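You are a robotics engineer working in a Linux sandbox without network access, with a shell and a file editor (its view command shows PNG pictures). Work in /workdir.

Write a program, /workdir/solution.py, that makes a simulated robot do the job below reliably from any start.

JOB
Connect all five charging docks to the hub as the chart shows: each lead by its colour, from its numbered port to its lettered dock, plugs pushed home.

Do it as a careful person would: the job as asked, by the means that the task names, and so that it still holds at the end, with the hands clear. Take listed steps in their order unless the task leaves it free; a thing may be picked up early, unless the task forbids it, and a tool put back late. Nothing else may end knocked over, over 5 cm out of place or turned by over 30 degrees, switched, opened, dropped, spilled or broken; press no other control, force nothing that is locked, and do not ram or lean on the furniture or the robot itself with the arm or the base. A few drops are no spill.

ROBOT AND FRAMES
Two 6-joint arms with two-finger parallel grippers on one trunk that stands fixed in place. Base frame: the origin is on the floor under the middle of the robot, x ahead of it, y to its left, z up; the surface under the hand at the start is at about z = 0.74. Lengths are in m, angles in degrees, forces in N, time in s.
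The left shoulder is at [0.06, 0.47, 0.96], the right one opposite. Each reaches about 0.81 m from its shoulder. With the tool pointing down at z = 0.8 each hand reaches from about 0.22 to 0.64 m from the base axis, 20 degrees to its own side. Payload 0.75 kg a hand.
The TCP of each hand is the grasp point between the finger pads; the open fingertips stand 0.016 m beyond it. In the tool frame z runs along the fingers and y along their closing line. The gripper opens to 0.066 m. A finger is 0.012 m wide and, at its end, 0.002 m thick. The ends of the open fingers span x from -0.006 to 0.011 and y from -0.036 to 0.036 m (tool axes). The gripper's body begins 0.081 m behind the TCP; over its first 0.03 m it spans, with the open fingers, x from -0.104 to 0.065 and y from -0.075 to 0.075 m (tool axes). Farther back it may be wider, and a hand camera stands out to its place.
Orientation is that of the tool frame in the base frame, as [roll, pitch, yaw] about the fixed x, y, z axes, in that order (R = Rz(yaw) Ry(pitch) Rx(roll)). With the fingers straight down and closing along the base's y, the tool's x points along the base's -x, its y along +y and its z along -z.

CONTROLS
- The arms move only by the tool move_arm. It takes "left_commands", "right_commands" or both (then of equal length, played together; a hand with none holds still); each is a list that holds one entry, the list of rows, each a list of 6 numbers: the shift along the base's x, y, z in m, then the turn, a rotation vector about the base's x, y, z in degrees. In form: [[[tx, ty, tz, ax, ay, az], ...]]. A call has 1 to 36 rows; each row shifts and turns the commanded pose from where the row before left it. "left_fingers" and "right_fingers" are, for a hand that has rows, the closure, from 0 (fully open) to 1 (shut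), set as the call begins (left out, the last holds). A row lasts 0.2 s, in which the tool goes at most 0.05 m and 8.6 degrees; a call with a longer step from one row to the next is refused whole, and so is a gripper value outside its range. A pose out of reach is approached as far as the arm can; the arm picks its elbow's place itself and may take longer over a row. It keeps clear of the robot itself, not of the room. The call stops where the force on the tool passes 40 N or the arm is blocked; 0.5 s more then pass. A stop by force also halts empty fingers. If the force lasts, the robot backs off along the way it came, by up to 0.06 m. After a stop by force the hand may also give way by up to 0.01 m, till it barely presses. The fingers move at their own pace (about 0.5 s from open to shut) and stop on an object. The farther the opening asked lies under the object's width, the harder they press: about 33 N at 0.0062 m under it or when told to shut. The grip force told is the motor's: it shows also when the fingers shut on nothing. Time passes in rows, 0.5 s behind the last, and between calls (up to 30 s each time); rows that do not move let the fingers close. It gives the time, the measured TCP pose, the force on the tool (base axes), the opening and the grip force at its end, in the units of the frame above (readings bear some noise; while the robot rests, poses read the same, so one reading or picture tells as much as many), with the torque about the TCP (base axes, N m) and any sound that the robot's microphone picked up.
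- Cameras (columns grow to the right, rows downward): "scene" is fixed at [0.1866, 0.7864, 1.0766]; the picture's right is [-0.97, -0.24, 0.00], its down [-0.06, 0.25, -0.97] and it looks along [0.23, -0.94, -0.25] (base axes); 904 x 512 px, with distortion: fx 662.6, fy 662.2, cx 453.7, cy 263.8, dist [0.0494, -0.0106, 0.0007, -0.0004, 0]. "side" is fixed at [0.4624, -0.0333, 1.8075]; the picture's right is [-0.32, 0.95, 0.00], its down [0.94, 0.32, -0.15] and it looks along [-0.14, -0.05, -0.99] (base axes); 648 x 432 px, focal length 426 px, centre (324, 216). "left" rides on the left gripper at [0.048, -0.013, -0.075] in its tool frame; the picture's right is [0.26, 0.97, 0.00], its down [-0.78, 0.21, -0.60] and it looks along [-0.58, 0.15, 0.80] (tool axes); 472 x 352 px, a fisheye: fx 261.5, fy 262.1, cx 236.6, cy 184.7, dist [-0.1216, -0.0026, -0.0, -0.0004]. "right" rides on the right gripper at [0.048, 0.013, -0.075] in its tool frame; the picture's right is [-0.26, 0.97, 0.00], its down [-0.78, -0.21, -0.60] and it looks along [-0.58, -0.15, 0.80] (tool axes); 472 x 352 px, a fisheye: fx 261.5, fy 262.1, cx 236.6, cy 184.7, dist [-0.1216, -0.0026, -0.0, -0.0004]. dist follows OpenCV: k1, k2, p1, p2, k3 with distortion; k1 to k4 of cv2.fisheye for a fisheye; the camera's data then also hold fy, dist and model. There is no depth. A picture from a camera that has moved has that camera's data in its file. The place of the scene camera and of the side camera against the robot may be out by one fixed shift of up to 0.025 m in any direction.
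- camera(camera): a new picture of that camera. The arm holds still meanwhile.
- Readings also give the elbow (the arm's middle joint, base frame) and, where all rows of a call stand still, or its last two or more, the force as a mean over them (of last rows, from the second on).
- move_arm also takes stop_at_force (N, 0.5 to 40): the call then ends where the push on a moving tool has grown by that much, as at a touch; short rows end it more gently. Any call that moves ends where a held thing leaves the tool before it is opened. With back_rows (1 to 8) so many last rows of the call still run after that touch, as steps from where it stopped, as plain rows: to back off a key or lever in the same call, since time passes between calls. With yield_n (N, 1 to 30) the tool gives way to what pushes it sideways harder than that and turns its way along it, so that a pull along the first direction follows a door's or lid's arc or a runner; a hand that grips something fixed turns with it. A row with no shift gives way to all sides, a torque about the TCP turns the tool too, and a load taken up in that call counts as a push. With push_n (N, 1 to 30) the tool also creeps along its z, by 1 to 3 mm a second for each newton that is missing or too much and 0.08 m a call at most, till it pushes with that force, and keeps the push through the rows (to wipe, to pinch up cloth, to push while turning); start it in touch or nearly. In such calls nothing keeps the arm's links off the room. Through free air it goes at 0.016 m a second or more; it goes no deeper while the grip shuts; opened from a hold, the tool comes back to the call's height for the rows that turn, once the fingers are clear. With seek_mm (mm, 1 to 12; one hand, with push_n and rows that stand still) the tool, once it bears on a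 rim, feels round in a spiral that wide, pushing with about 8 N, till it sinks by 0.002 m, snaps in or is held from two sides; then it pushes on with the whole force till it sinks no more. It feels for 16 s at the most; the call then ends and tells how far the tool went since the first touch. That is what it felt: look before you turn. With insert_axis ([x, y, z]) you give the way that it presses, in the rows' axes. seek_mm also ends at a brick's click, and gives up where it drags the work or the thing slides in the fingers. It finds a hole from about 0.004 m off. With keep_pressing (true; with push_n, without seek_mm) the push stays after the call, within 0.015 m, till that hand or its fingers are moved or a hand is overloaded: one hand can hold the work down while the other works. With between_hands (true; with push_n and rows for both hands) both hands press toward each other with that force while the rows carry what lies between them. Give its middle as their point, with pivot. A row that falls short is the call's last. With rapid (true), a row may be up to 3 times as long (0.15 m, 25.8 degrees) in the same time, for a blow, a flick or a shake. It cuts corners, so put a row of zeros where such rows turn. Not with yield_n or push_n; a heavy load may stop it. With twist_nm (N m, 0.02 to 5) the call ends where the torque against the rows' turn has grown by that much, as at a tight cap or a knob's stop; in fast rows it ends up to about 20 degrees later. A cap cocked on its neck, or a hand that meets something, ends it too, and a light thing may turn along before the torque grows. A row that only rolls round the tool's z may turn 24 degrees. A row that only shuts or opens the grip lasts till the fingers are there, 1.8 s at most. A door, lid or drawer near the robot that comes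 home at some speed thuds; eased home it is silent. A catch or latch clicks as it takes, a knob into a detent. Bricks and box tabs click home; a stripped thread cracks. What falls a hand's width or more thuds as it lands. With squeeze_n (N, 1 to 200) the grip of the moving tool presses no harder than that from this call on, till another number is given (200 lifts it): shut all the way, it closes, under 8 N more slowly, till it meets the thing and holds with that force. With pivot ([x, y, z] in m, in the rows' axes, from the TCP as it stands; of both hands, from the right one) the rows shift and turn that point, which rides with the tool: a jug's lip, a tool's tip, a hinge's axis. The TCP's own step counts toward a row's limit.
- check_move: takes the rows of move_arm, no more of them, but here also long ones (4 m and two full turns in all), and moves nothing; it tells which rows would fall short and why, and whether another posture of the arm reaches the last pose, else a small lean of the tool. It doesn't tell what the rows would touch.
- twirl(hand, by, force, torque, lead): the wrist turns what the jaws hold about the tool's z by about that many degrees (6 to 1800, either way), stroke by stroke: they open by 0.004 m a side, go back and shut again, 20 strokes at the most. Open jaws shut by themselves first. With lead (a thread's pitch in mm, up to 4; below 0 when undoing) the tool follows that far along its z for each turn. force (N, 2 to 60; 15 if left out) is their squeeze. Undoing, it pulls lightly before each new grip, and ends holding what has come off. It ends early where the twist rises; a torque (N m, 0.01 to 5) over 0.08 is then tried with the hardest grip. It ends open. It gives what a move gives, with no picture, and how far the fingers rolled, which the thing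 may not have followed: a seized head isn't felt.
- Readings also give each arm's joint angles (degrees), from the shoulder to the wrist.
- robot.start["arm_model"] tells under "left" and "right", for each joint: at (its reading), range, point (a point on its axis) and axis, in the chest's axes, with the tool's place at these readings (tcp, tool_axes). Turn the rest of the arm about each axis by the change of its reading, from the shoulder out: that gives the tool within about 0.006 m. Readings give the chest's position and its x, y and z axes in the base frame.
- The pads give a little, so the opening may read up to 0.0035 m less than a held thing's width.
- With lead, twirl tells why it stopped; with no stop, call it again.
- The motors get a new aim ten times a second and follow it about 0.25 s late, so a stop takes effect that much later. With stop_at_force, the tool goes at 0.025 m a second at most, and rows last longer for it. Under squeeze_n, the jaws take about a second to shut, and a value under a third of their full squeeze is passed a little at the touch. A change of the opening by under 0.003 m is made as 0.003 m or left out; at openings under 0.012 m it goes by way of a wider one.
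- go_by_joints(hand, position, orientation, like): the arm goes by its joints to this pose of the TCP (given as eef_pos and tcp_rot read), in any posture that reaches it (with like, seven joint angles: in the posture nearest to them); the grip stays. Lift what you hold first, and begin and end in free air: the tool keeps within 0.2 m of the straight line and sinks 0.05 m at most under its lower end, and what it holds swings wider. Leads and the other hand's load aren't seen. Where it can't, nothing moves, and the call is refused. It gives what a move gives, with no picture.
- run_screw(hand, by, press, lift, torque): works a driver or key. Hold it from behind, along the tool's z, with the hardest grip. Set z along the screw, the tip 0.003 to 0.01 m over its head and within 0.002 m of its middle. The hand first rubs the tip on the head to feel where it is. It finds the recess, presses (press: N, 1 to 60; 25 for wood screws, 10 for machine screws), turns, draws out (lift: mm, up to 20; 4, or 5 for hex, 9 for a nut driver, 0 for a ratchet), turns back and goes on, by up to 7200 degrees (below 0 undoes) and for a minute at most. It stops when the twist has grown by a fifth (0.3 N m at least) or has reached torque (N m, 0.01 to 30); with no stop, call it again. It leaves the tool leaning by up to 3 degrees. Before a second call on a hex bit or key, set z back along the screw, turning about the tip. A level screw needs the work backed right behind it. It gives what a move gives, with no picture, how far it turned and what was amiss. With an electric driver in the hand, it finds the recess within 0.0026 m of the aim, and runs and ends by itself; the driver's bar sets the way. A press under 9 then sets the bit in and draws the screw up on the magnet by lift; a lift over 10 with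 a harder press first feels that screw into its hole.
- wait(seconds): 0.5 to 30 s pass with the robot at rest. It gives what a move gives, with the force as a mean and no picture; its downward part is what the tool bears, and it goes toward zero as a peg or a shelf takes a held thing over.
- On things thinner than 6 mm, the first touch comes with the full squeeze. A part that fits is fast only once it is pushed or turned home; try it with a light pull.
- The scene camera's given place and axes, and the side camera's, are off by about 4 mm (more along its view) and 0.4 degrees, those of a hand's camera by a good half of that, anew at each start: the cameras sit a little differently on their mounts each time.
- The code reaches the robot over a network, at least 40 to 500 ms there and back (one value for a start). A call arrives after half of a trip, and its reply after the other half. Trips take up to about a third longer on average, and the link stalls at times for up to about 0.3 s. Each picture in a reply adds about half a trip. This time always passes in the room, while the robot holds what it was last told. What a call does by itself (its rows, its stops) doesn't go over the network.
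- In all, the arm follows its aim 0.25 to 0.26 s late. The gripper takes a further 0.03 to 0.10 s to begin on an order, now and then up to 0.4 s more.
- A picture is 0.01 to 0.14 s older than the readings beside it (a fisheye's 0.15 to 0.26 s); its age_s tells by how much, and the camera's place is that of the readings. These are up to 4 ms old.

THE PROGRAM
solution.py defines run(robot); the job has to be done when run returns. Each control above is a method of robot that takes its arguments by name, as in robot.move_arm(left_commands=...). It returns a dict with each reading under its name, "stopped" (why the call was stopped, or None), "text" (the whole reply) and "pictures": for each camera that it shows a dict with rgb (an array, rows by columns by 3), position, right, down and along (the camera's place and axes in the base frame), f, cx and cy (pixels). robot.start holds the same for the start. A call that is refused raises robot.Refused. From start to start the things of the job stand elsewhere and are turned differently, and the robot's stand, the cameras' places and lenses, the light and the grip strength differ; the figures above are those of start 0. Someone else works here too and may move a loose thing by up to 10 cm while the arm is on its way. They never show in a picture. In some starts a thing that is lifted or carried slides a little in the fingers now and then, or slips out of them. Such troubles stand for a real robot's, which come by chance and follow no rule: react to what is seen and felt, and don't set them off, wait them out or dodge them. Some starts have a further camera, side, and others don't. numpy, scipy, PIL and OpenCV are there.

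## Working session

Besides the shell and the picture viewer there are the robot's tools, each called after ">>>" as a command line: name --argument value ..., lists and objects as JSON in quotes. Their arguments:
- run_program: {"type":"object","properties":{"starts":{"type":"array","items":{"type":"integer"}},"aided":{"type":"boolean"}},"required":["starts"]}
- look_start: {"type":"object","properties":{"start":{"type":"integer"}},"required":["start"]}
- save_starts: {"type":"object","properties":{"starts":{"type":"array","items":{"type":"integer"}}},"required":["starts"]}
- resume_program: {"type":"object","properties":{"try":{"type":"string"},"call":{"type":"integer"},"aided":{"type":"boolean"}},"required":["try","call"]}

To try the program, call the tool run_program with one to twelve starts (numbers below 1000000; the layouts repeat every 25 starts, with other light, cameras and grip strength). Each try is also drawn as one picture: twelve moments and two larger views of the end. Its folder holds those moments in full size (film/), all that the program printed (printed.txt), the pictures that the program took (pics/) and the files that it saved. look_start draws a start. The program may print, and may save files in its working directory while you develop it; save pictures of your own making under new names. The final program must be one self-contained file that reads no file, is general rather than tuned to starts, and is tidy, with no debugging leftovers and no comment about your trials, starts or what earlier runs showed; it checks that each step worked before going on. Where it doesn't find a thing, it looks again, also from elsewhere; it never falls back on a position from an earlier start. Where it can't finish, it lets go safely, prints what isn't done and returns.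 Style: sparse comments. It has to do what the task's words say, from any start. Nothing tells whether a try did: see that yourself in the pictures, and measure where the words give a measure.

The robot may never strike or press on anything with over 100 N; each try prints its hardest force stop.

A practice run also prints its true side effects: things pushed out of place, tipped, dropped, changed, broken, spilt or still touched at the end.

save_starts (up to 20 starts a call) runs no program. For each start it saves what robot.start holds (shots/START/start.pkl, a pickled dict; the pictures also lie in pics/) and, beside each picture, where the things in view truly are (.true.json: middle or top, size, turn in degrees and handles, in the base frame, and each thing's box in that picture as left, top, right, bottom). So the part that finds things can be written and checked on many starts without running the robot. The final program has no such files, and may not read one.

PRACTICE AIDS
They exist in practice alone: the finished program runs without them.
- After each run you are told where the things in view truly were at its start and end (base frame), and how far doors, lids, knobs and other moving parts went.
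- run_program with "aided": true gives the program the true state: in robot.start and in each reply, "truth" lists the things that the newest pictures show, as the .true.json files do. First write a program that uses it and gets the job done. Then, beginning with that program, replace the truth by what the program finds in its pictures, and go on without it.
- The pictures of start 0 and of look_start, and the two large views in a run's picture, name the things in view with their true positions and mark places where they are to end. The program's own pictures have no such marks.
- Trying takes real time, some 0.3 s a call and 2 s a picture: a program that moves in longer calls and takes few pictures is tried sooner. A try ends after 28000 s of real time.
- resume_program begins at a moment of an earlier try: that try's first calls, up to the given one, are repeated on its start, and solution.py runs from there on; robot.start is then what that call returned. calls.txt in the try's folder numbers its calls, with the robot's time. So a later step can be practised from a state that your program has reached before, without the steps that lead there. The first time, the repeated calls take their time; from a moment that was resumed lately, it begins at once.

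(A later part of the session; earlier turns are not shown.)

View /workdir/v/b.png

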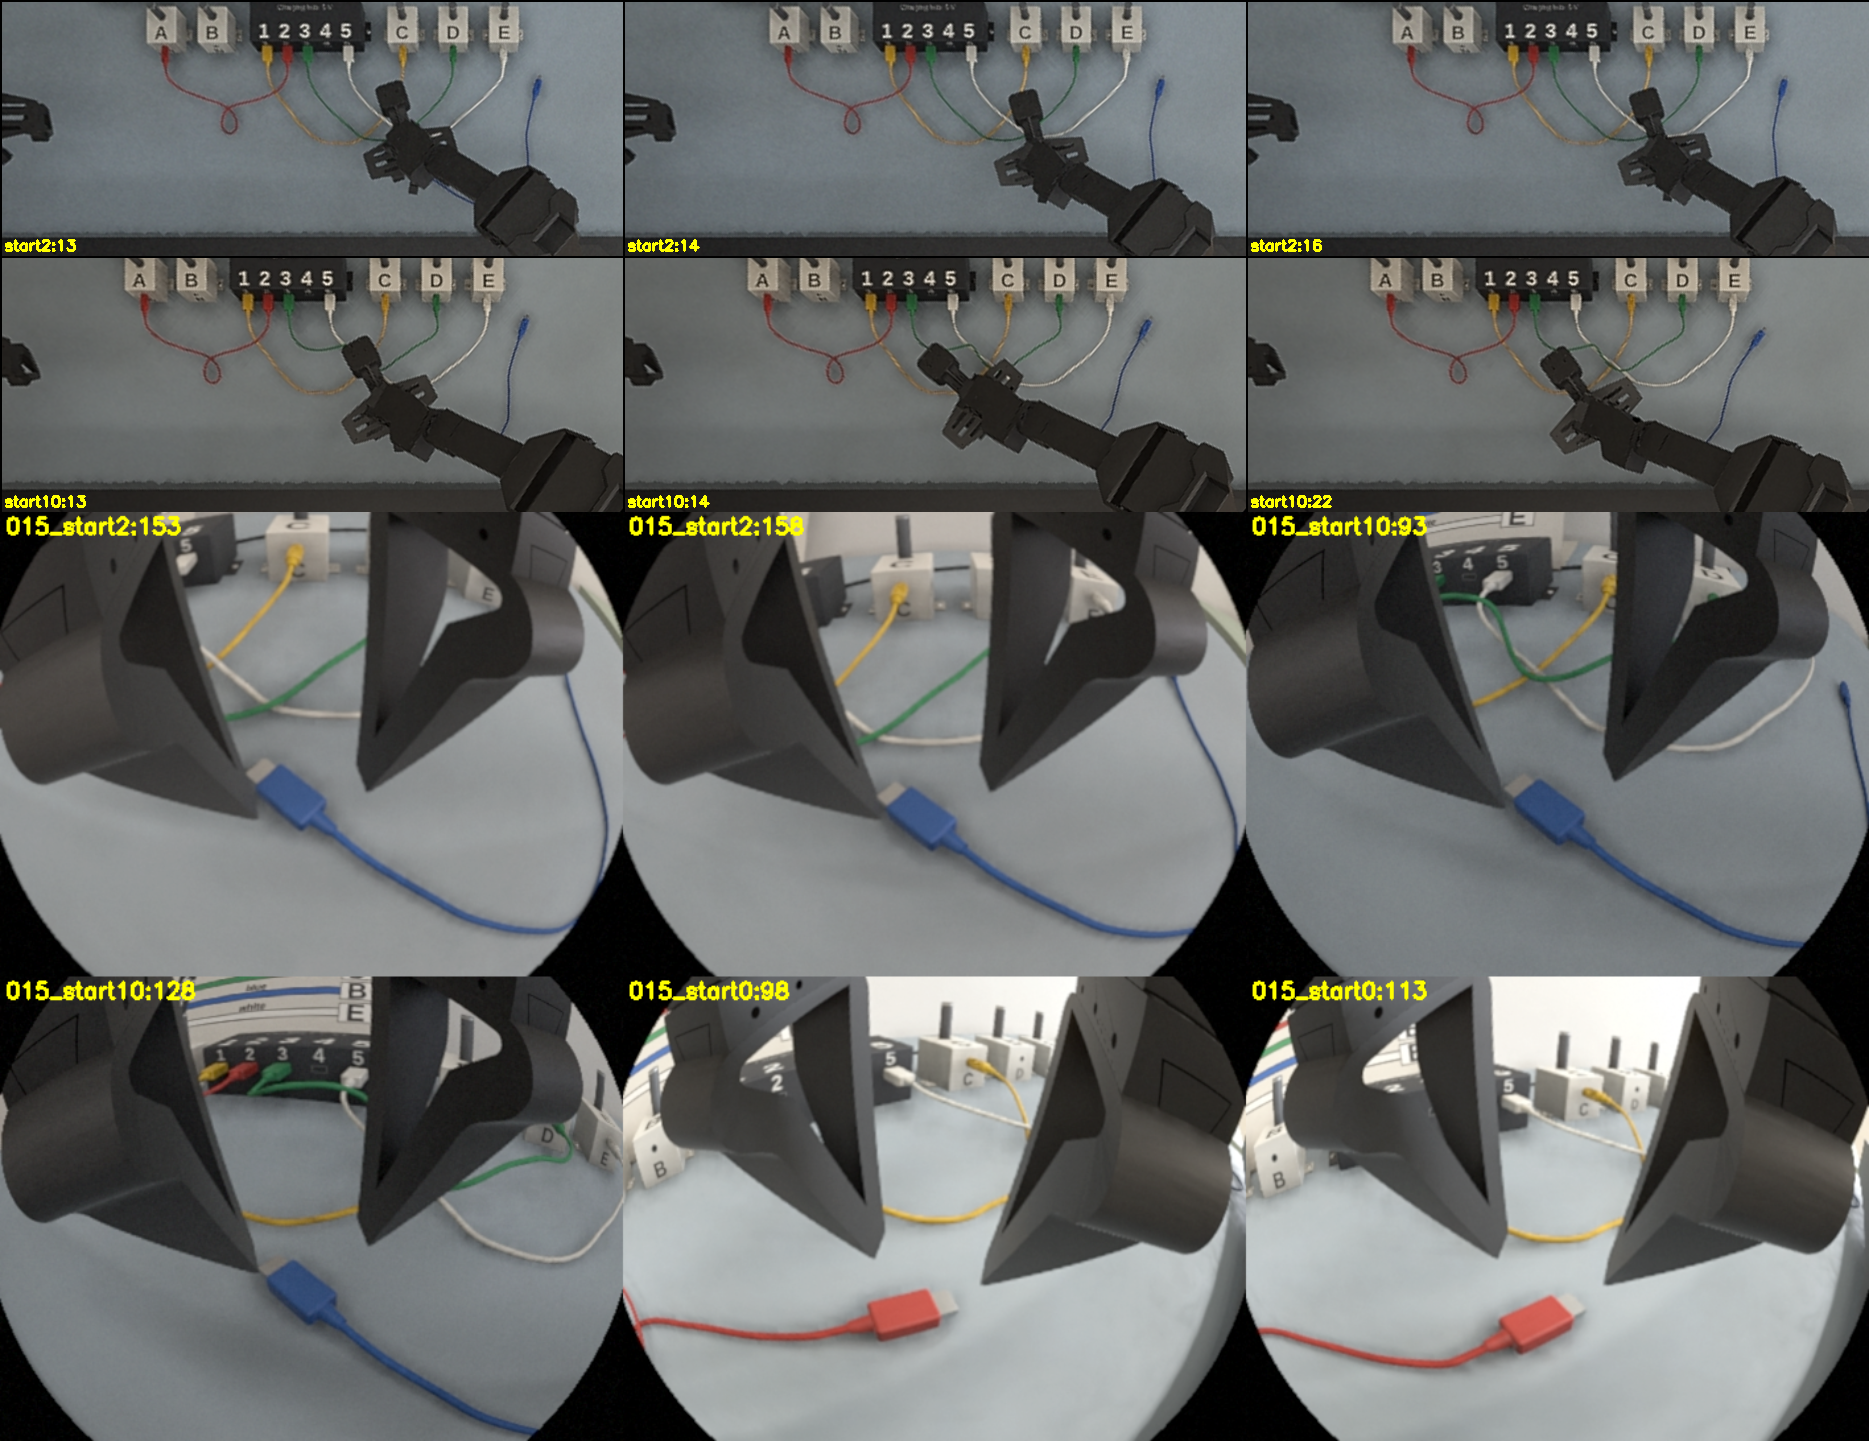

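```bash
cd /workdir; ls; wc -l src/*; cat build.py; cat sub.py; cat dev.py
```

```text
a1.py
a2.py
a3.py
b1.py
b2.py
build.py
cam.py
dev.py
e1.py
e2.py
e3.py
e4.py
ev.py
exp_base.py
f1.py
f2.py
ins.py
ins2.py
kin.py
l1.py
lg.sh
lib.py
m1.py
m2.py
m3.py
ov.py
p1.py
p2.py
p3.py
p4.py
p5.py
pics
poses004.pkl
poses004b.pkl
probe_base.py
q1.py
runs
s1.py
s2.py
s3.py
shots
solution.py
src
src_v1
start0
sub.py
sv.py
t1.py
t2.py
t3.py
t4.py
t5.py
t6.py
t7.py
t8.py
trk0.py
v
views011.pkl
  142 src/a_base.py
  141 src/b_arm.py
  174 src/c_view.py
  242 src/d_bench.py
  202 src/e_plugs.py
   87 src/f_read.py
  223 src/g_place.py
  244 src/h_hand.py
  181 src/i_order.py
  165 src/j_job.py
 1801 total
import glob,sys
s=''.join(open(f).read() for f in sorted(glob.glob('/workdir/src/[a-z]_*.py')))
if 'final' in sys.argv: s=''.join(l for l in s.splitlines(True) if not l.rstrip().endswith('# dev'))
else: s+=open('/workdir/dev.py').read()
open('/workdir/solution.py','w').write(s); compile(s,'solution.py','exec'); print(len(s.splitlines()),'lines')
def sub(p,*pairs):
    p='/workdir/'+p; s=open(p).read()
    for a,b in zip(pairs[::2],pairs[1::2]):
        assert s.count(a)==1,(p,a,s.count(a)); s=s.replace(a,b)
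    open(p,'w').write(s)
def between(p,a,b,new):
    p='/workdir/'+p; s=open(p).read(); i=s.index(a); j=s.index(b,i) if b else len(s); open(p,'w').write(s[:i]+new+s[j:])


import pickle, time, traceback
np.set_printoptions(precision=1, suppress=True, linewidth=200)
DEV = dict(views=[], calls=0, time=0, over=[])
LIMIT = 1150


LOG = open("notes.txt", "w")
plain_print = print


def note(*words):
    plain_print(*[round(w, 1) if isinstance(w, float) else w for w in words], flush=True, file=LOG)


def print(*words):
    note("##", *words)
    plain_print(f"{DEV['time']:.0f}", *words)


def overtime():
    return DEV["time"] > LIMIT


def overhead():
    try:
        rgb = DEV["robot"].camera(camera="side")["pictures"]["side"]["rgb"]
    except Exception:
        return
    DEV["calls"] += 1
    DEV["over"].append(rgb)
    note(f"      [over {len(DEV['over']) - 1}]")


def keep(work, view):
    view.index = len(DEV["views"])
    note(f"      [view {view.index} call {DEV['calls']} t {DEV['time']:.0f} {view.arm.side} fit {view.fit:.2f}]")
    DEV["views"].append(dict(pic=DEV["pic"], truth=DEV["truth"], side=view.arm.side, q=view.q, pose=view.pose, mount=view.arm.mount,
                             width=view.arm.width, tracked=view.tracked, state=work.bench.state.copy(), cov=work.bench.cov.astype(np.float32),
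                             places=work.bench.places(), marks=[], home=[(p.colour, p.kind) for p in work.plugs if p.home],
                             seen={(p.colour, p.kind): p.seen.pose for p in work.plugs if p.seen}, neutral=work.neutral.get(view.arm)))


def mark(view, plug, pose):
    DEV["views"][view.index]["marks"].append((plug.colour, plug.kind, pose))


class Spy:
    def __init__(self, robot):
        self.robot, self.start, self.Refused = robot, robot.start, robot.Refused
        DEV["robot"] = robot

    def camera(self, camera):
        reply = self.robot.camera(camera=camera)
        DEV["pic"], DEV["truth"] = reply["pictures"][camera], reply.get("truth")
        DEV["calls"] += 1
        return reply

    def move_arm(self, **options):
        reply = self.robot.move_arm(**options)
        DEV["calls"] += 1
        DEV["time"] = reply.get("time", 0)
        for line in reply["text"].splitlines():
            if "heard" in line and "snap" not in line:
                print("      !!", line)
        if reply.get("stopped"):
            side = "left" if "left_commands" in options else "right"
            note("      STOP", DEV["calls"], side, reply["stopped"], np.array(reply[side + "_eef_pos"]) * 1000, reply[side + "_joint angles"], reply[side + "_wrist_force"])
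        return reply


plain_run = run


def run(robot):
    try:
        plain_run(Spy(robot))
    except Exception:
        traceback.print_exc()
        print(traceback.format_exc())
    start = {k: v for k, v in robot.start.items()}
    pickle.dump(dict(views=DEV["views"], start=start, over=DEV["over"]), open("log.pkl", "wb"))
    print("calls", DEV["calls"], "time", DEV["time"], "cpu", time.process_time())
```

```bash
cd /workdir; cat src/a_base.py src/b_arm.py
```

```text
"""Connects the five charging docks to the hub as the chart shows, guided by the two hand cameras."""
import itertools

import cv2
import numpy as np
from scipy.ndimage import gaussian_filter1d
from scipy.optimize import linear_sum_assignment
from scipy.spatial.transform import Rotation

MM = 0.001
DEG = np.pi / 180
TABLE = 0.74
X, Y, Z = np.eye(3)


class Trouble(Exception):
    """A step did not work out."""


class Moved(Trouble):
    """A plug no longer lies as it did when the step was planned."""


# ---------------------------------------------------------------- geometry

def rot(vector):
    return cv2.Rodrigues(np.array(vector, float))[0]


def rotvec(matrix):
    return Rotation.from_matrix(matrix).as_rotvec()


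def frame(place=(0, 0, 0), turn=np.eye(3)):
    pose = np.eye(4)
    pose[:3, :3], pose[:3, 3] = turn, place
    return pose


def from_axes(place, axes):
    u, _, vt = np.linalg.svd(np.transpose(axes))
    return frame(place, u @ vt)


def inverse(pose):
    return frame(-pose[:3, 3] @ pose[:3, :3], pose[:3, :3].T)


def transform(pose, points):
    return np.asarray(points) @ pose[:3, :3].T + pose[:3, 3]


def shifted(pose, by):
    return frame(pose[:3, 3] + by, pose[:3, :3])


def twist(start, end):
    return np.r_[end[:3, 3] - start[:3, 3], rotvec(end[:3, :3] @ start[:3, :3].T)]


def twisted(pose, by):
    return frame(pose[:3, 3] + by[:3], rot(by[3:]) @ pose[:3, :3])


def heading(pose):
    return np.arctan2(pose[1, 0], pose[0, 0])


def tool_pose(place, yaw=0.0, pitch=0.0):
    """Fingers down, leaning ahead by pitch, with the camera behind them."""
    return frame(place, rot(yaw * Z) @ rot(-pitch * Y) @ np.diag([-1.0, 1.0, -1.0]))


def facing(tool):
    return np.arctan2(-tool[0, 1], tool[1, 1])


def unit(vectors):
    return vectors / (np.linalg.norm(vectors, axis=-1, keepdims=True) + 1e-12)


def ramp(value, low, high):
    return np.clip((value - low) / (high - low), 0, 1)


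class Chain:
    """Kinematics of one arm."""
    JOINTS = [0, 1, 3, 4, 5, 6]
    REACH = 0.588

    def __init__(self, start, side):
        model = start["arm_model"][side]
        chest = from_axes(start["chest position"], start["chest axes"])
        self.zero = np.radians(model["at"])[self.JOINTS]
        self.limits = np.radians(model["range"])[self.JOINTS]
        self.points = transform(chest, np.array(model["point"])[self.JOINTS])
        self.axes = unit(np.array(model["axis"])[self.JOINTS]) @ chest[:3, :3].T
        self.tool = chest @ from_axes(model["tcp"], model["tool_axes"])
        self.wrist = transform(inverse(self.tool), self.points[4])

    def forward(self, q):
        """The tool's pose and its Jacobian."""
        turn, shift, axes, points = np.eye(3), np.zeros(3), [], []
        for axis, point, angle in zip(self.axes, self.points, q - self.zero):
            axes.append(turn @ axis)
            points.append(turn @ point + shift)
            turn = turn @ rot(axis * angle)
            shift = points[-1] - turn @ point
        pose = frame(shift, turn) @ self.tool
        return pose, np.vstack([np.cross(axes, pose[:3, 3] - points).T, np.transpose(axes)])

    def solve(self, pose, q):
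        q = np.array(q)
        for _ in range(40):
            now, jacobian = self.forward(q)
            error = twist(now, pose)
            if np.abs(error).max() < 1e-6:
                break
            step = np.linalg.solve(jacobian.T @ jacobian + 1e-6 * np.eye(6), jacobian.T @ error)
            q += step * min(1, 0.5 / np.abs(step).max())
        if q[4] < 0:
            q[3:] = q[3] + np.pi, -q[4], q[5] + np.pi
        return (q + np.pi) % (2 * np.pi) - np.pi

    def stretch(self, pose):
        return np.linalg.norm(transform(pose, self.wrist) - self.points[1])

    def winding(self, pose):
        """The tool's yaw, counted on the side that the wrist turns through."""
        ahead = np.arctan2(*(transform(pose, self.wrist) - self.points[1])[1::-1])
        return ahead + (facing(pose) - ahead + np.pi) % (2 * np.pi) - np.pi

    def leeway(self, pose, q):
        """How far the posture is from full stretch, joint limits and a straight wrist; below 0 is unusable."""
        stretch = (self.REACH - self.stretch(pose)) / 0.03
        if stretch < 0:
            return stretch
        q = self.solve(pose, q)
        if np.abs(twist(self.forward(q)[0], pose)).max() > 1e-4:
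            return -1.0
        limit = np.minimum(q - self.limits[:, 0], self.limits[:, 1] - q).min()
        return min(stretch, (limit - 6 * DEG) / (15 * DEG), (q[4] - 12 * DEG) / (15 * DEG))


# ---------------------------------------------------------------- arm

class Arm:
    """Drives one soft arm to poses as its motors read them, making up for friction and sag."""
    PLAY = np.radians([0.28, 0.68, 0.42, 0.14, 0.07, 0.26])
    STIFFNESS = np.array([1.25, 3.5, 3.5, 1.2, 4.0, 1.0]) / DEG
    SCATTER = np.radians([0.1, 0.17, 0.22, 0.3, 0.25, 0.35])
    MOST_LOAD = 6.3 * DEG
    OPEN = 0.066

    def __init__(self, robot, side):
        self.robot, self.side = robot, side
        self.sign = 1 if side == "left" else -1
        self.chain, self.snapped = Chain(robot.start, side), False
        self.sense(robot.start)
        self.aim, self.way, self.slack = self.q.copy(), np.zeros(6), np.zeros(6)
        self.nominal = self.mount = inverse(self.pose) @ picture_pose(robot.start["pictures"][side])
        self.droop = np.r_[0, 0, 8 * MM, np.radians([0, -0.5, 0, -0.95, -0.3, 0])]
        self.droop_cov = np.diag(np.r_[np.full(3, 3 * MM), np.radians([1, 1, 0.5, 0.3, 0.3, 0.2])] ** 2)
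        self.rest = self.chain.solve(tool_pose((0.35, 0.25 * self.sign, 0.95), 0, 15 * DEG), self.q)

    def sense(self, reply):
        def reading(name):
            return reply[f"{self.side}_{name}"]
        turn = Rotation.from_euler("xyz", reading("tcp_rot"), degrees=True).as_matrix()
        self.pose = frame(reading("eef_pos"), turn)
        self.q = self.chain.solve(self.pose, np.radians(reading("joint angles"))[Chain.JOINTS])
        self.width, self.force = reading("width"), np.array(reading("wrist_force"))
        self.stopped = reply.get("stopped")
        self.snapped |= any("heard" in line and "snap" in line for line in reply.get("text", "").splitlines())

    def droop_terms(self, q):
        """Joint offsets from the aim, per unit of a fixed pose offset and of gravity's sag."""
        pose, jacobian = self.chain.forward(q)
        terms = np.zeros((6, 9))
        terms[:, :6] = np.linalg.solve(jacobian.T @ jacobian + 1e-5 * np.eye(6), jacobian.T)
        terms[:, 3:6] = terms[:, 3:6] @ pose[:3, :3]
        terms[[1, 2, 4], [6, 7, 8]] = jacobian[2, [1, 2, 4]] / [0.4, 0.4, 0.1]
        return terms

    def aim_for(self, q, way):
        """The aim that leaves the joints at q when they come along way."""
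        return q - self.droop_terms(q) @ self.droop + np.clip(way / (0.1 * DEG), -1, 1) * self.PLAY

    def send(self, aims, opening=None, still=0, **options):
        rows, last = [], self.chain.forward(self.aim)[0]
        for aim in aims:
            pose = self.chain.forward(aim)[0]
            step = twist(last, pose)
            count = int(max(np.linalg.norm(step[:3]) / 0.048, np.linalg.norm(step[3:]) / (8.3 * DEG))) + 1
            rows += [np.r_[step[:3], step[3:] / DEG] / count] * count
            last = pose
        rows = np.array(rows + [np.zeros(6)] * still)
        if opening is not None:
            options[f"{self.side}_fingers"] = float(1 - opening / self.OPEN)
        for part in np.array_split(rows, -(-len(rows) // 36)):
            try:
                reply = self.robot.move_arm(**{f"{self.side}_commands": [part.tolist()]}, **options)
            except self.robot.Refused as refusal:
                raise Trouble(f"a move was refused: {refusal}")
            self.sense(reply)
            if self.stopped or "commanded pose is now" in reply["text"]:
                self.stopped = self.stopped or "out of reach"
                self.aim = self.q.copy()
                self.droop[:6] = 0
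                self.droop_cov[:6, :6] += np.diag(np.r_[np.full(3, 2 * MM), np.full(3, 0.5 * DEG)] ** 2)
                return
        if aims:
            self.aim = aims[-1]

    def learn(self, way):
        moved = np.abs(way) > 0.1 * DEG
        terms = self.droop_terms(self.q)[moved]
        error = (self.q - self.aim + np.sign(way) * self.PLAY)[moved] - terms @ self.droop
        self.droop_cov += np.diag(np.r_[np.full(3, 0.25 * MM), np.full(3, 0.05 * DEG), np.zeros(3)] ** 2)
        spread = terms @ self.droop_cov @ terms.T + np.diag(self.SCATTER[moved] ** 2)
        if error @ np.linalg.solve(spread, error) < 60:
            gain = self.droop_cov @ terms.T @ np.linalg.inv(spread)
            self.droop = self.droop + gain @ error
            self.droop_cov = self.droop_cov - gain @ terms @ self.droop_cov

    def move(self, *poses, step=0.035, opening=None, still=0, free=True):
        """Goes through the poses in straight lines, slowing toward the last."""
        path, last = [self.q], self.pose
        for pose in poses:
            if self.chain.stretch(pose) > Chain.REACH + 0.008:
                raise Trouble("a pose is out of reach")
            change = twist(last, pose)
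            rows = max(np.linalg.norm(change[:3]) / step, np.linalg.norm(change[3:]) / (6.5 * DEG))
            easing = pose is poses[-1] and rows > 1.5
            count = int(rows * (1.5 if easing else 1)) + 1
            for t in np.arange(1, count + 1) / count:
                path.append(self.chain.solve(twisted(last, change * (t * t * (3 - 2 * t) if easing else t)), path[-1]))
            last = pose
        aims, way = [], np.zeros(6)
        for before, q in zip(path, path[1:]):
            way = q - before + np.clip(way, -0.1 * DEG, 0.1 * DEG) * (np.abs(q - before) < 0.1 * DEG)
            aims.append(self.aim_for(q, way))
        self.send(aims, opening, still)
        if self.stopped:
            raise Trouble(f"the {self.side} arm was stopped: {self.stopped}")
        if free:
            self.learn(way if len(aims) > 1 else self.q - path[0])
        self.way, ran = np.sign(way), (np.abs(self.q - path[0]) > 0.15 * DEG) & free
        self.slack = np.where(ran, self.aim - self.q - self.way * self.PLAY, -self.droop_terms(self.q) @ self.droop)

    def creep(self, pose, rows=2, free=True):
        """A short step on from the last move, for which the joints are expected to trail as they just did."""
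        q, before = self.chain.solve(pose, self.q), self.q
        self.way = np.where(np.abs(q - before) > 0.03 * DEG, np.sign(q - before), self.way)
        aim = q + self.slack + self.way * self.PLAY
        self.send([self.aim + (aim - self.aim) * (row + 1) / rows for row in range(rows)])
        ran = ((self.q - before) * self.way > 0.05 * DEG) & free
        self.slack += 0.5 * ran * (self.aim - self.q - self.way * self.PLAY - self.slack)

    def press(self, pose, push):
        """Holds the pose and presses with the force push, slanting it where the shoulder is too weak."""
        q = self.chain.solve(pose, self.q)
        give = self.chain.forward(q)[1][:3] / self.STIFFNESS
        excess = push @ give[:, 0] - np.clip(push @ give[:, 0], -self.MOST_LOAD, self.MOST_LOAD)
        load = (push - excess / give[1, 0] * Y) @ give
        aim = q + self.slack + self.way * self.PLAY + load * min(1, self.MOST_LOAD / np.abs(load).max())
        self.send([(self.aim + aim) / 2, aim], still=1)

    def grip(self, opening):
        self.send([], opening, still=1)

    def picture(self):
        return self.robot.camera(camera=self.side)["pictures"][self.side]

    def view(self):
        """A new picture with the joint angles it belongs to; the fingers are masked."""
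        picture = self.picture()
        view = View(picture, self.mount)
        self.pose = picture_pose(picture) @ inverse(self.nominal)
        self.q = self.chain.solve(self.pose, self.q)
        view.arm, view.q = self, self.q
        view.free[view.cover(fingers(np.eye(4), self.width), 3)] = 0
        return view
```

```bash
cd /workdir; cat src/c_view.py src/d_bench.py
```

```text
# ---------------------------------------------------------------- pictures

# One finger in the tool frame (mm), y counted from its pad.
TIP_NEAR, TIP_FAR, TIP_OUTER = np.array([[7.8, 0, 15.8], [-1.7, 0.1, 15.8], [7.8, 2.7, 15.8]])
NECK, HEEL = np.array([[18.4, 25.3, -36.7], [-25.7, 6.6, -51.6]])
FINGER = [
    [TIP_NEAR, TIP_FAR, TIP_OUTER, TIP_FAR + 2 * Y, NECK, HEEL, (18, 4.5, -36.7), (-27, 26, -51.6), (-27, 7, -57),
     (17, 26, -56.5)],
    [(18 + 7.5 * np.cos(t), y, -46.5 + 10 * np.sin(t)) for t in np.radians([-90, -55, -20, 15, 50, 90]) for y in (6, 27)],
    [(x, y, z) for x in (-27, 17.5) for y in (7, 27) for z in (-55, -90)]]

EDGE = np.dtype([("point", float, 3), ("tangent", float, 3), ("bright", float, 3), ("faces", float, (2, 3)),
                 ("radius", float), ("line", bool), ("part", int)])


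def straight_edge(start, end, count, bright, faces=0, radius=0, line=False):
    """Samples of a step toward the bright side, or of a thin light line."""
    edges = np.zeros(count, EDGE)
    span = np.subtract(end, start)
    edges["point"] = start + np.outer((np.arange(count) + 1) / (count + 1), span)
    edges["tangent"], edges["bright"], edges["faces"] = unit(span), bright, faces
    edges["radius"], edges["line"] = radius, line
    return edges


def sample(image, uv):
    uv = np.asarray(uv, np.float32)
    flat = uv.reshape(-1, 2)
    padded = np.resize(flat, (-(-len(flat) // 1024) + 1, 1024, 2)) if len(flat) else np.zeros((1, 1, 2), np.float32)
    values = cv2.remap(image, padded, None, cv2.INTER_LINEAR)
    return values.reshape(-1, *image.shape[2:])[:len(flat)].reshape(uv.shape[:-1] + image.shape[2:])


def blur(image, sigma):
    return cv2.GaussianBlur(image, (0, 0), sigma)


def across(uv, normal, reach):
    """Pixel positions on short lines across edges, three side by side."""
    steps = np.arange(-reach - 4, reach + 4.01, 0.25)
    tangent = normal[:, ::-1] * [1, -1]
    lines = uv[:, None] + steps[:, None] * normal[:, None]
    return steps, lines + np.array([-0.8, 0, 0.8])[:, None, None, None] * tangent[:, None]


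def peak(steps, response, reach):
    """Offset and height of the best nearby peak on each line."""
    steps, response = steps[16:-16], response[:, 16:-16]
    crest = (response[:, 1:-1] >= response[:, :-2]) & (response[:, 1:-1] >= response[:, 2:])
    best = (crest * (response * np.exp(-0.5 * (steps / reach) ** 2))[:, 1:-1]).argmax(1)
    rows = np.arange(len(best))
    before, top, after = (response[rows, best + k] for k in range(3))
    fine = np.clip(0.5 * (before - after) / (before - 2 * top + after - 1e-9), -1, 1)
    return steps[best + 1] + 0.25 * fine, np.maximum(top, 0) * crest[rows, best]


def robust(residual, scale):
    return 1 / (1 + (residual / scale) ** 2) ** 2


def picture_pose(picture):
    return from_axes(picture["position"], [picture["right"], picture["down"], picture["along"]])


class View:
    """A fisheye picture and the pose of its camera."""
    FIELD = 62 * DEG

    def __init__(self, picture, pose):
        self.rgb, self.pose = picture["rgb"].astype(np.float32), pose
        self.focal, self.centre = np.array([picture["f"], picture["fy"]]), np.array([picture["cx"], picture["cy"]])
        self.distortion = np.r_[picture["dist"][3::-1], 1]
        self.arm, self.q, self.tracked, self.fit = None, None, False, 0
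        self.grey = 16 * np.sqrt(self.rgb[..., 0])
        self.free = np.zeros(self.grey.shape, np.float32)
        rim = self.pixels(np.array([np.sin(self.FIELD), 0, np.cos(self.FIELD)]))[0] - self.centre[0]
        cv2.circle(self.free, self.centre.round().astype(int), int(rim), 1, -1)
        self.free[:3] = self.free[-3:] = self.free[:, :3] = self.free[:, -3:] = 0

    @property
    def eye(self):
        return self.pose[:3, 3]

    def pixels(self, local):
        radius = np.hypot(local[..., 0], local[..., 1]) + 1e-12
        angle = np.minimum(np.arctan2(radius, local[..., 2]), 1.45)
        return local[..., :2] * (angle * np.polyval(self.distortion, angle ** 2) / radius)[..., None] * self.focal + self.centre

    def project(self, points):
        return self.pixels((points - self.eye) @ self.pose[:3, :3])

    def shows(self, points):
        return sample(self.free, self.project(points)) > 0.99

    def outline(self, corners):
        """The silhouette of a convex body, as a ring of its corners."""
        rays = unit(corners - self.eye)
        middle = unit(rays.mean(0))
        plane = np.linalg.svd(middle[None])[2][1:]
        flat = (rays / (rays @ middle)[:, None]) @ plane.T
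        return corners[cv2.convexHull(flat.astype(np.float32), returnPoints=False)[:, 0]]

    def cover(self, bodies, margin=0):
        """The pixels that these convex bodies take up."""
        mask = np.zeros(self.grey.shape, np.uint8)
        for corners in bodies:
            ring = self.outline(corners)
            dense = ring[:, None] + np.linspace(0, 1, 10)[:, None] * (np.roll(ring, -1, 0) - ring)[:, None]
            if (unit(dense - self.eye) @ self.pose[:3, 2]).max() > np.cos(self.FIELD):
                cv2.fillPoly(mask, [(16 * self.project(dense.reshape(-1, 3))).astype(np.int32)], 1, shift=4)
        return cv2.dilate(mask, cv2.getStructuringElement(cv2.MORPH_ELLIPSE, (2 * margin + 1,) * 2)) > 0

    def normals(self, points, tangents, toward):
        uv = self.project(points)
        normal = unit(self.project(points + 1e-4 * tangents) - uv)[:, ::-1] * [1, -1]
        side = ((self.project(points + 1e-4 * toward) - uv) * normal).sum(1)
        return uv, np.where(side[:, None] < 0, -normal, normal)

    def match(self, edges, reach):
        """Where the edges really are: pixel, normal and weight for each."""
        uv, normal = self.normals(edges["point"], edges["tangent"], edges["bright"])
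        steps, lines = across(uv, normal, reach)
        profile = sample(self.grey, lines).mean(0)
        response = np.where(edges["line"][:, None], -16 * gaussian_filter1d(profile, 3, order=2),
                            4 * gaussian_filter1d(profile, 2.5, order=1))
        offset, height = peak(steps, response, reach)
        return uv + offset[:, None] * normal, normal, np.minimum(height / 4, 1) ** 2

    def misfit(self, points, target, normal):
        """Residuals along the normals in pixels, and their gradients by the points."""
        uv = self.project(points)
        gradient = np.stack([((self.project(points + 1e-5 * axis) - uv) * normal).sum(1) for axis in (X, Y, Z)], 1)
        return ((uv - target) * normal).sum(1), gradient / 1e-5

    def slopes(self, sigma):
        """Brightness gradients of capped length, spread over sigma pixels."""
        smooth = blur(self.grey, 1.0)
        gradient = np.dstack([cv2.Sobel(smooth, cv2.CV_32F, 1, 0), cv2.Sobel(smooth, cv2.CV_32F, 0, 1)]) / 8
        return blur(gradient * (self.free / np.maximum(np.linalg.norm(gradient, axis=2), 4))[..., None], sigma)


def on_fingers(points, width):
    points = np.array(points) * MM + Y * width / 2
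    return [points, points * [1, -1, 1]]


def fingers(tool, width):
    return [transform(tool, side) for hull in FINGER for side in on_fingers(hull, width)]


def fit_mount(picture, mount):
    """The camera's true pose on the hand, from the edges of the open fingers."""
    lines = [(TIP_OUTER, 0.25 * TIP_OUTER + 0.75 * NECK, 14, (1, 1, 0.5)),
             (TIP_FAR, 0.2 * TIP_FAR + 0.8 * HEEL, 20, (-1, -1, 0.2)), (TIP_NEAR, TIP_FAR, 3, (0, -1, 1))]
    edges = np.concatenate([straight_edge(*ends, count, np.multiply(bright, (1, sign, 1)))
                            for *line, count, bright in lines for ends, sign in zip(on_fingers(line, Arm.OPEN), (1, -1))])
    view, change = View(picture, mount), np.zeros(6)
    shifts = np.mgrid[-11:12, -11:12, -10:11:2].reshape(3, -1).T * MM
    normal = view.normals(edges["point"], edges["tangent"], edges["bright"])[1]
    scores = (sample(view.slopes(2), view.project(edges["point"] - shifts[:, None])) * normal).sum((1, 2))
    change[:3] = shifts[scores.argmax()]
    view.pose = twisted(mount, change)
    prior = np.diag(np.r_[np.full(3, 4 * MM), np.full(3, 0.25 * DEG)] ** -2)
    for reach in (6, 4, 3, 2, 2):
        target, normal, weight = view.match(edges, reach)
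        for _ in range(2):
            residual, gradient = view.misfit(edges["point"], target, normal)
            jacobian = np.c_[-gradient, np.cross(gradient, edges["point"] - view.eye)]
            weighted = jacobian.T * weight * robust(residual, 0.6 * reach) * 2
            change -= np.linalg.solve(weighted @ jacobian + prior, weighted @ residual + prior @ change)
            view.pose = twisted(mount, change)
    return view.pose


# ---------------------------------------------------------------- hub and docks

def box(low, high):
    return np.array([(x, y, z) for x in (low[0], high[0]) for y in (low[1], high[1]) for z in (low[2], high[2])])


def box_edges(low, high, polarity):
    edges, ends = [], np.array([low, high])
    for along in range(3):
        first, second = (along + 1) % 3, (along + 2) % 3
        for i, j in np.ndindex(2, 2):
            line = ends.copy()
            line[:, first], line[:, second] = ends[i, first], ends[j, second]
            faces = np.eye(3)[[first, second]] * [[2 * i - 1], [2 * j - 1]]
            count = int((high[along] - low[along]) / (5 * MM))
            edges.append(straight_edge(*line, count, -polarity * faces.sum(0), faces))
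    return edges


class Hub:
    """The hub's shape, from the foot of its front's middle."""
    LOW, HIGH = np.array([[0, -97, 0], [74, 97, 55]]) * MM
    SOCKETS = np.array([(0, 36 * k, 32.1) for k in (2, 1, 0, -1, -2)]) * MM
    BODIES = [box(LOW, HIGH)]
    LABELS, LABEL_PLACES = "12345", [((20.5, 0, 22.9), X, 26), ((0, 0, 14), Z, 13.2)]
    KIND = "flat"

    @classmethod
    def edges(cls):
        edges = box_edges(cls.LOW, cls.HIGH, -1)
        for socket in cls.SOCKETS:
            corners = socket + np.array([(0, 1, 1), (0, 1, -1), (0, -1, -1), (0, -1, 1)]) * (0, 6.9 * MM, 3.1 * MM)
            edges += [straight_edge(corners[k - 1], corners[k], 3 if k % 2 else 5, 0, -X, line=True) for k in range(4)]
        return np.concatenate(edges)


class Dock:
    """A dock's shape with its battery, from the foot of its front's middle."""
    LOW, HIGH = np.array([[0, -25.6, 0], [63.3, 25.6, 50.2]]) * MM
    SOCKETS = np.array([(0, 0, 32.4)]) * MM
    BODIES = [box(LOW, HIGH), box((40, -7, 50), (54, 7, 100)) * MM]
    LABELS, LABEL_PLACES = "ABCDE", [((18.5, 0, 17.8), X, 23), ((0, 0, -21.1), Z, 14.6)]
    KIND = "round"

    @classmethod
    def edges(cls):
        edges = box_edges(cls.LOW, cls.HIGH, 1)
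        for angle in np.arange(12) * 30 * DEG:
            outward = rot(angle * X) @ Y
            point, tangent = cls.SOCKETS[0] + 2.9 * MM * outward, np.cross(X, outward) * MM
            edges.append(straight_edge(point - tangent, point + tangent, 1, outward, -X))
        battery = np.array([(47, 0, 58), (47, 0, 98)]) * MM
        return np.concatenate(edges + [straight_edge(*battery, 5, side, 0, 7 * MM) for side in (Y, -Y)])


class Bench:
    """A Kalman filter over where the hub and docks stand and how each hand's true pose differs from its reading.

    For each arm it holds joint offsets, flex under gravity, a shift of the base and a part that changes with posture.
    """
    OFFSETS, FLEX, BASE, LOCAL = slice(0, 6), slice(6, 9), slice(9, 12), slice(12, 18)
    SPREAD = np.r_[np.radians([1.5, 1.5, 2, 3, 3, 3.5, 0.7, 0.7, 0.7]), np.full(3, 3 * MM),
                   np.radians([0.2, 0.25, 0.3, 0.5, 0.5, 0.5])]
    SIZE = len(SPREAD)

    def __init__(self, arms):
        self.first = {arm: k * self.SIZE for k, arm in enumerate(arms)}
        self.state, self.cov = np.zeros(2 * self.SIZE), np.diag(np.tile(self.SPREAD, 2) ** 2)
        self.last_q = {arm: arm.q for arm in arms}
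        self.parts, self.edges = [], np.zeros(0, EDGE)

    def places(self, state=None):
        flat = (self.state if state is None else state)[2 * self.SIZE:].reshape(-1, 2)
        return np.c_[flat, np.full(len(flat), TABLE)]

    def front(self):
        return self.places()[:, 0].min()

    def bodies(self):
        return [body + place for part, place in zip(self.parts, self.places()) for body in part.BODIES]

    def tool(self, arm, q, state=None):
        """The tool's true pose at the read joint angles, and its Jacobian by the arm's part of the state."""
        own = (self.state if state is None else state)[self.first[arm]:][:self.SIZE]
        flex = np.zeros((6, 3))
        flex[[1, 2, 4], [0, 1, 2]] = arm.chain.forward(q)[1][2, [1, 2, 4]] / [0.4, 0.4, 0.15]
        pose, jacobian = arm.chain.forward(q + own[self.OFFSETS] + flex @ own[self.FLEX] + own[self.LOCAL])
        return shifted(pose, own[self.BASE]), np.c_[jacobian, jacobian @ flex, np.eye(6, 3), jacobian]

    def true(self, arm):
        return self.tool(arm, arm.q)[0]

    def reading_for(self, arm, pose):
        """What the arm reads when its tool truly has this pose."""
        q = arm.chain.solve(pose, arm.rest)
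        for _ in range(3):
            reading = twisted(arm.chain.forward(q)[0], twist(self.tool(arm, q)[0], pose))
            q = arm.chain.solve(reading, q)
        return reading

    def camera(self, view, state):
        """Sets the view's pose; gives the Jacobian of that pose by the state."""
        tool, by_own = self.tool(view.arm, view.q, state)
        view.pose = tool @ view.arm.mount
        jacobian = np.zeros((6, len(state)))
        by_own[:3] += np.cross(by_own[3:].T, view.eye - tool[:3, 3]).T
        jacobian[:, self.first[view.arm]:][:, :self.SIZE] = by_own
        return jacobian

    def advance(self, view):
        """Lets the posture-bound part of the error fade with the way that the arm has come."""
        kept = np.exp(-np.linalg.norm(view.q - self.last_q[view.arm]) / 1.2 - 0.015)
        self.last_q[view.arm] = view.q
        local = np.arange(self.SIZE)[self.LOCAL] + self.first[view.arm]
        self.state[local] *= kept
        self.cov[local] *= kept
        self.cov[:, local] *= kept
        self.cov[local, local] += (1 - kept ** 2) * self.SPREAD[self.LOCAL] ** 2
        self.camera(view, self.state)

    def visible(self, view, edges, places):
        """The edges in sight, as they lie in the room."""
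        edges = edges.copy()
        edges["point"] += places[edges["part"]]
        sight = unit(view.eye - edges["point"])
        sideways = unit(edges["bright"] - sight * (sight * edges["bright"]).sum(1, keepdims=True)) * [1, 1, 0]
        edges["point"] += edges["radius"][:, None] * unit(sideways)
        facing = (edges["faces"] @ sight[..., None])[..., 0]
        on_face = (edges["faces"][:, 0] == edges["faces"][:, 1]).all(1)
        seen = np.where(on_face, facing[:, 0] > 0.3, (facing.prod(1) < 0) & (facing.max(1) > 0.15))
        seen = (seen | (edges["radius"] > 0)) & view.shows(edges["point"])
        for part, place in zip(self.parts, places):
            hits = (np.array([part.LOW + MM, part.HIGH - MM])[:, None] + place - edges["point"]) / (sight + 1e-12)
            seen &= hits.min(0).max(1) > np.minimum(hits.max(0).min(1), np.where(hits.max(0).min(1) > 0, 9, -9))
        return edges[seen]

    def guesses(self, view, count, tries):
        """States drawn from the filter's belief whose edges fall best on the picture's gradients."""
        by_state = self.camera(view, self.state)
        edges = self.visible(view, self.edges[~self.edges["line"]], self.places())
        if len(edges) < 6:
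            return []
        edges = edges[::len(edges) // 150 + 1]
        normal = view.normals(edges["point"], edges["tangent"], edges["bright"])[1]
        root, dice = np.linalg.cholesky(self.cov), np.random.default_rng(0)
        draws = 1.3 * dice.standard_normal((tries, len(self.state)))
        for sigma, keep in ((4, 40), (2.5, 40), (1.5, 0)):
            changes = draws @ root.T
            twists, shifts = changes @ by_state.T, changes[:, 2 * self.SIZE:].reshape(len(draws), -1, 2)
            points = edges["point"] - view.eye - twists[:, None, :3]
            points[..., :2] += shifts[:, edges["part"]]
            uv = view.pixels(points @ (Rotation.from_rotvec(twists[:, 3:]).as_matrix() @ view.pose[:3, :3]))
            order = np.argsort(-(sample(view.slopes(sigma), uv) * normal).sum((1, 2)))
            if keep:
                jitter = min(0.6, sigma / np.sqrt(uv.var(0).mean()))
                draws = np.repeat(draws[order[:keep]], 25, 0)
                draws += jitter * dice.standard_normal(draws.shape) * (np.arange(len(draws)) % 25 > 0)[:, None]
        chosen = []
        for index in order:
            if len(chosen) < count and all(np.abs(uv[index] - uv[other]).mean() > 2.5 for other in chosen):
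                chosen.append(index)
        return list(self.state + changes[chosen])

    def align(self, view, state, reaches):
        """Fits the state to the edges near it; gives its score, the state, its information and the edges' weights."""
        prior = np.linalg.inv(self.cov)
        for reach in reaches:
            self.camera(view, state)
            start = self.places(state)
            edges = self.visible(view, self.edges, start)
            if len(edges) < 6:
                return -np.inf, state, prior, edges, np.zeros(len(edges))
            target, normal, strength = view.match(edges, reach)
            for _ in range(3):
                by_state = self.camera(view, state)
                points = edges["point"] + (self.places(state) - start)[edges["part"]]
                residual, gradient = view.misfit(points, target, normal)
                jacobian = np.c_[-gradient, np.cross(gradient, points - view.eye)] @ by_state
                for axis in range(2):
                    jacobian[np.arange(len(edges)), 2 * self.SIZE + 2 * edges["part"] + axis] = gradient[:, axis]
                weight = strength * robust(residual, 0.6 * reach)
                information = prior + (jacobian.T * weight) @ jacobian
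                state = state - np.linalg.solve(information, jacobian.T @ (weight * residual) + prior @ (state - self.state))
        return weight.sum() - 0.5 * (state - self.state) @ prior @ (state - self.state), state, information, edges, weight

    def track(self, view, count=3, tries=1000, needed=0.3):
        """Corrects the filter and the view's pose by the picture, if enough of the newest part or of all fits."""
        starts = [self.state] + (self.guesses(view, count, tries) if count else [])
        fits = [self.align(view, state, (5, 3, 2, 1.5)) for state in starts]
        score, state, information, edges, weight = max(fits, key=lambda fit: fit[0])
        view.fit = score / max(len(edges), 1)
        if score > 8 and view.fit > needed:
            self.state, self.cov = state, np.linalg.inv((information + information.T) / 2)
            view.tracked = True
        self.camera(view, self.state)
        return view.tracked

    def add(self, part, place, spread):
        edges = part.edges()
        edges["part"] = len(self.parts)
        self.parts, self.edges = self.parts + [part], np.concatenate([self.edges, edges])
        self.state, self.cov = np.r_[self.state, place[:2]], np.pad(self.cov, (0, 2))
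        self.cov[-2:, -2:] = np.diag(np.square(spread))

    def find_hub(self, view):
        before = self.parts, self.edges, self.state, self.cov
        ahead = view.eye + 0.28 * unit(view.pose[:3, 2] * [1, 1, 0])
        self.add(Hub, ahead, (0.03, 0.08))
        if not self.track(view, 8, 12000, 0.45):
            self.parts, self.edges, self.state, self.cov = before

    def find_docks(self, view):
        """Looks along the hub's row for docks that are not known yet."""
        grid = np.mgrid[-0.03:0.031:0.005, -0.55:0.55:0.003, 0:1].reshape(3, -1).T + self.places()[0]
        edges = Dock.edges()
        points = grid[:, None] + edges["point"] + edges["radius"][:, None] * edges["bright"]
        facing = np.einsum("gei,eki->gek", view.eye - points, edges["faces"])
        uv, normal = view.normals(points.reshape(-1, 3), *(np.tile(edges[key], (len(grid), 1)) for key in ("tangent", "bright")))
        agreement = (sample(view.slopes(1.5), uv) * normal).sum(1).reshape(len(grid), -1)
        frontal = np.abs(grid[:, 1] - view.eye[1]) < 0.8 * (grid[:, 0] - view.eye[0])
        scores = (agreement * (facing.prod(2) <= 0)).sum(1) * view.shows(grid + Dock.SOCKETS[0]) * frontal
        for _ in range(7):
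            for part, place in zip(self.parts, self.places()):
                scores[np.abs(grid[:, 1] - place[1]) < part.HIGH[1] + 1.2 * Dock.HIGH[1]] = 0
            best = scores.argmax()
            if len(self.parts) > len(Dock.LABELS) or scores[best] < 4:
                return
            scores[np.abs(grid[:, 1] - grid[best, 1]) < 0.012] = 0
            before = self.parts, self.edges, self.state, self.cov
            self.add(Dock, grid[best], (0.008, 0.005))
            *_, state, information, seen, weight = self.align(view, self.state, (4, 3, 2, 1.5))
            own = seen["part"] == len(self.parts) - 1
            hole = own & (seen["faces"] == -X).all((1, 2))
            labels = label_scores(view, Dock, self.places(state)[-1] + Dock.SOCKETS[0])
            if own.sum() > 30 and weight[own].mean() > 0.35 and weight[hole].sum() > 5 and any(
                    fit.max() > 0.55 for fit, _ in labels):
                self.state = np.r_[self.state[:-2], state[-2:]]
            else:
                self.parts, self.edges, self.state, self.cov = before
            self.camera(view, self.state)
```

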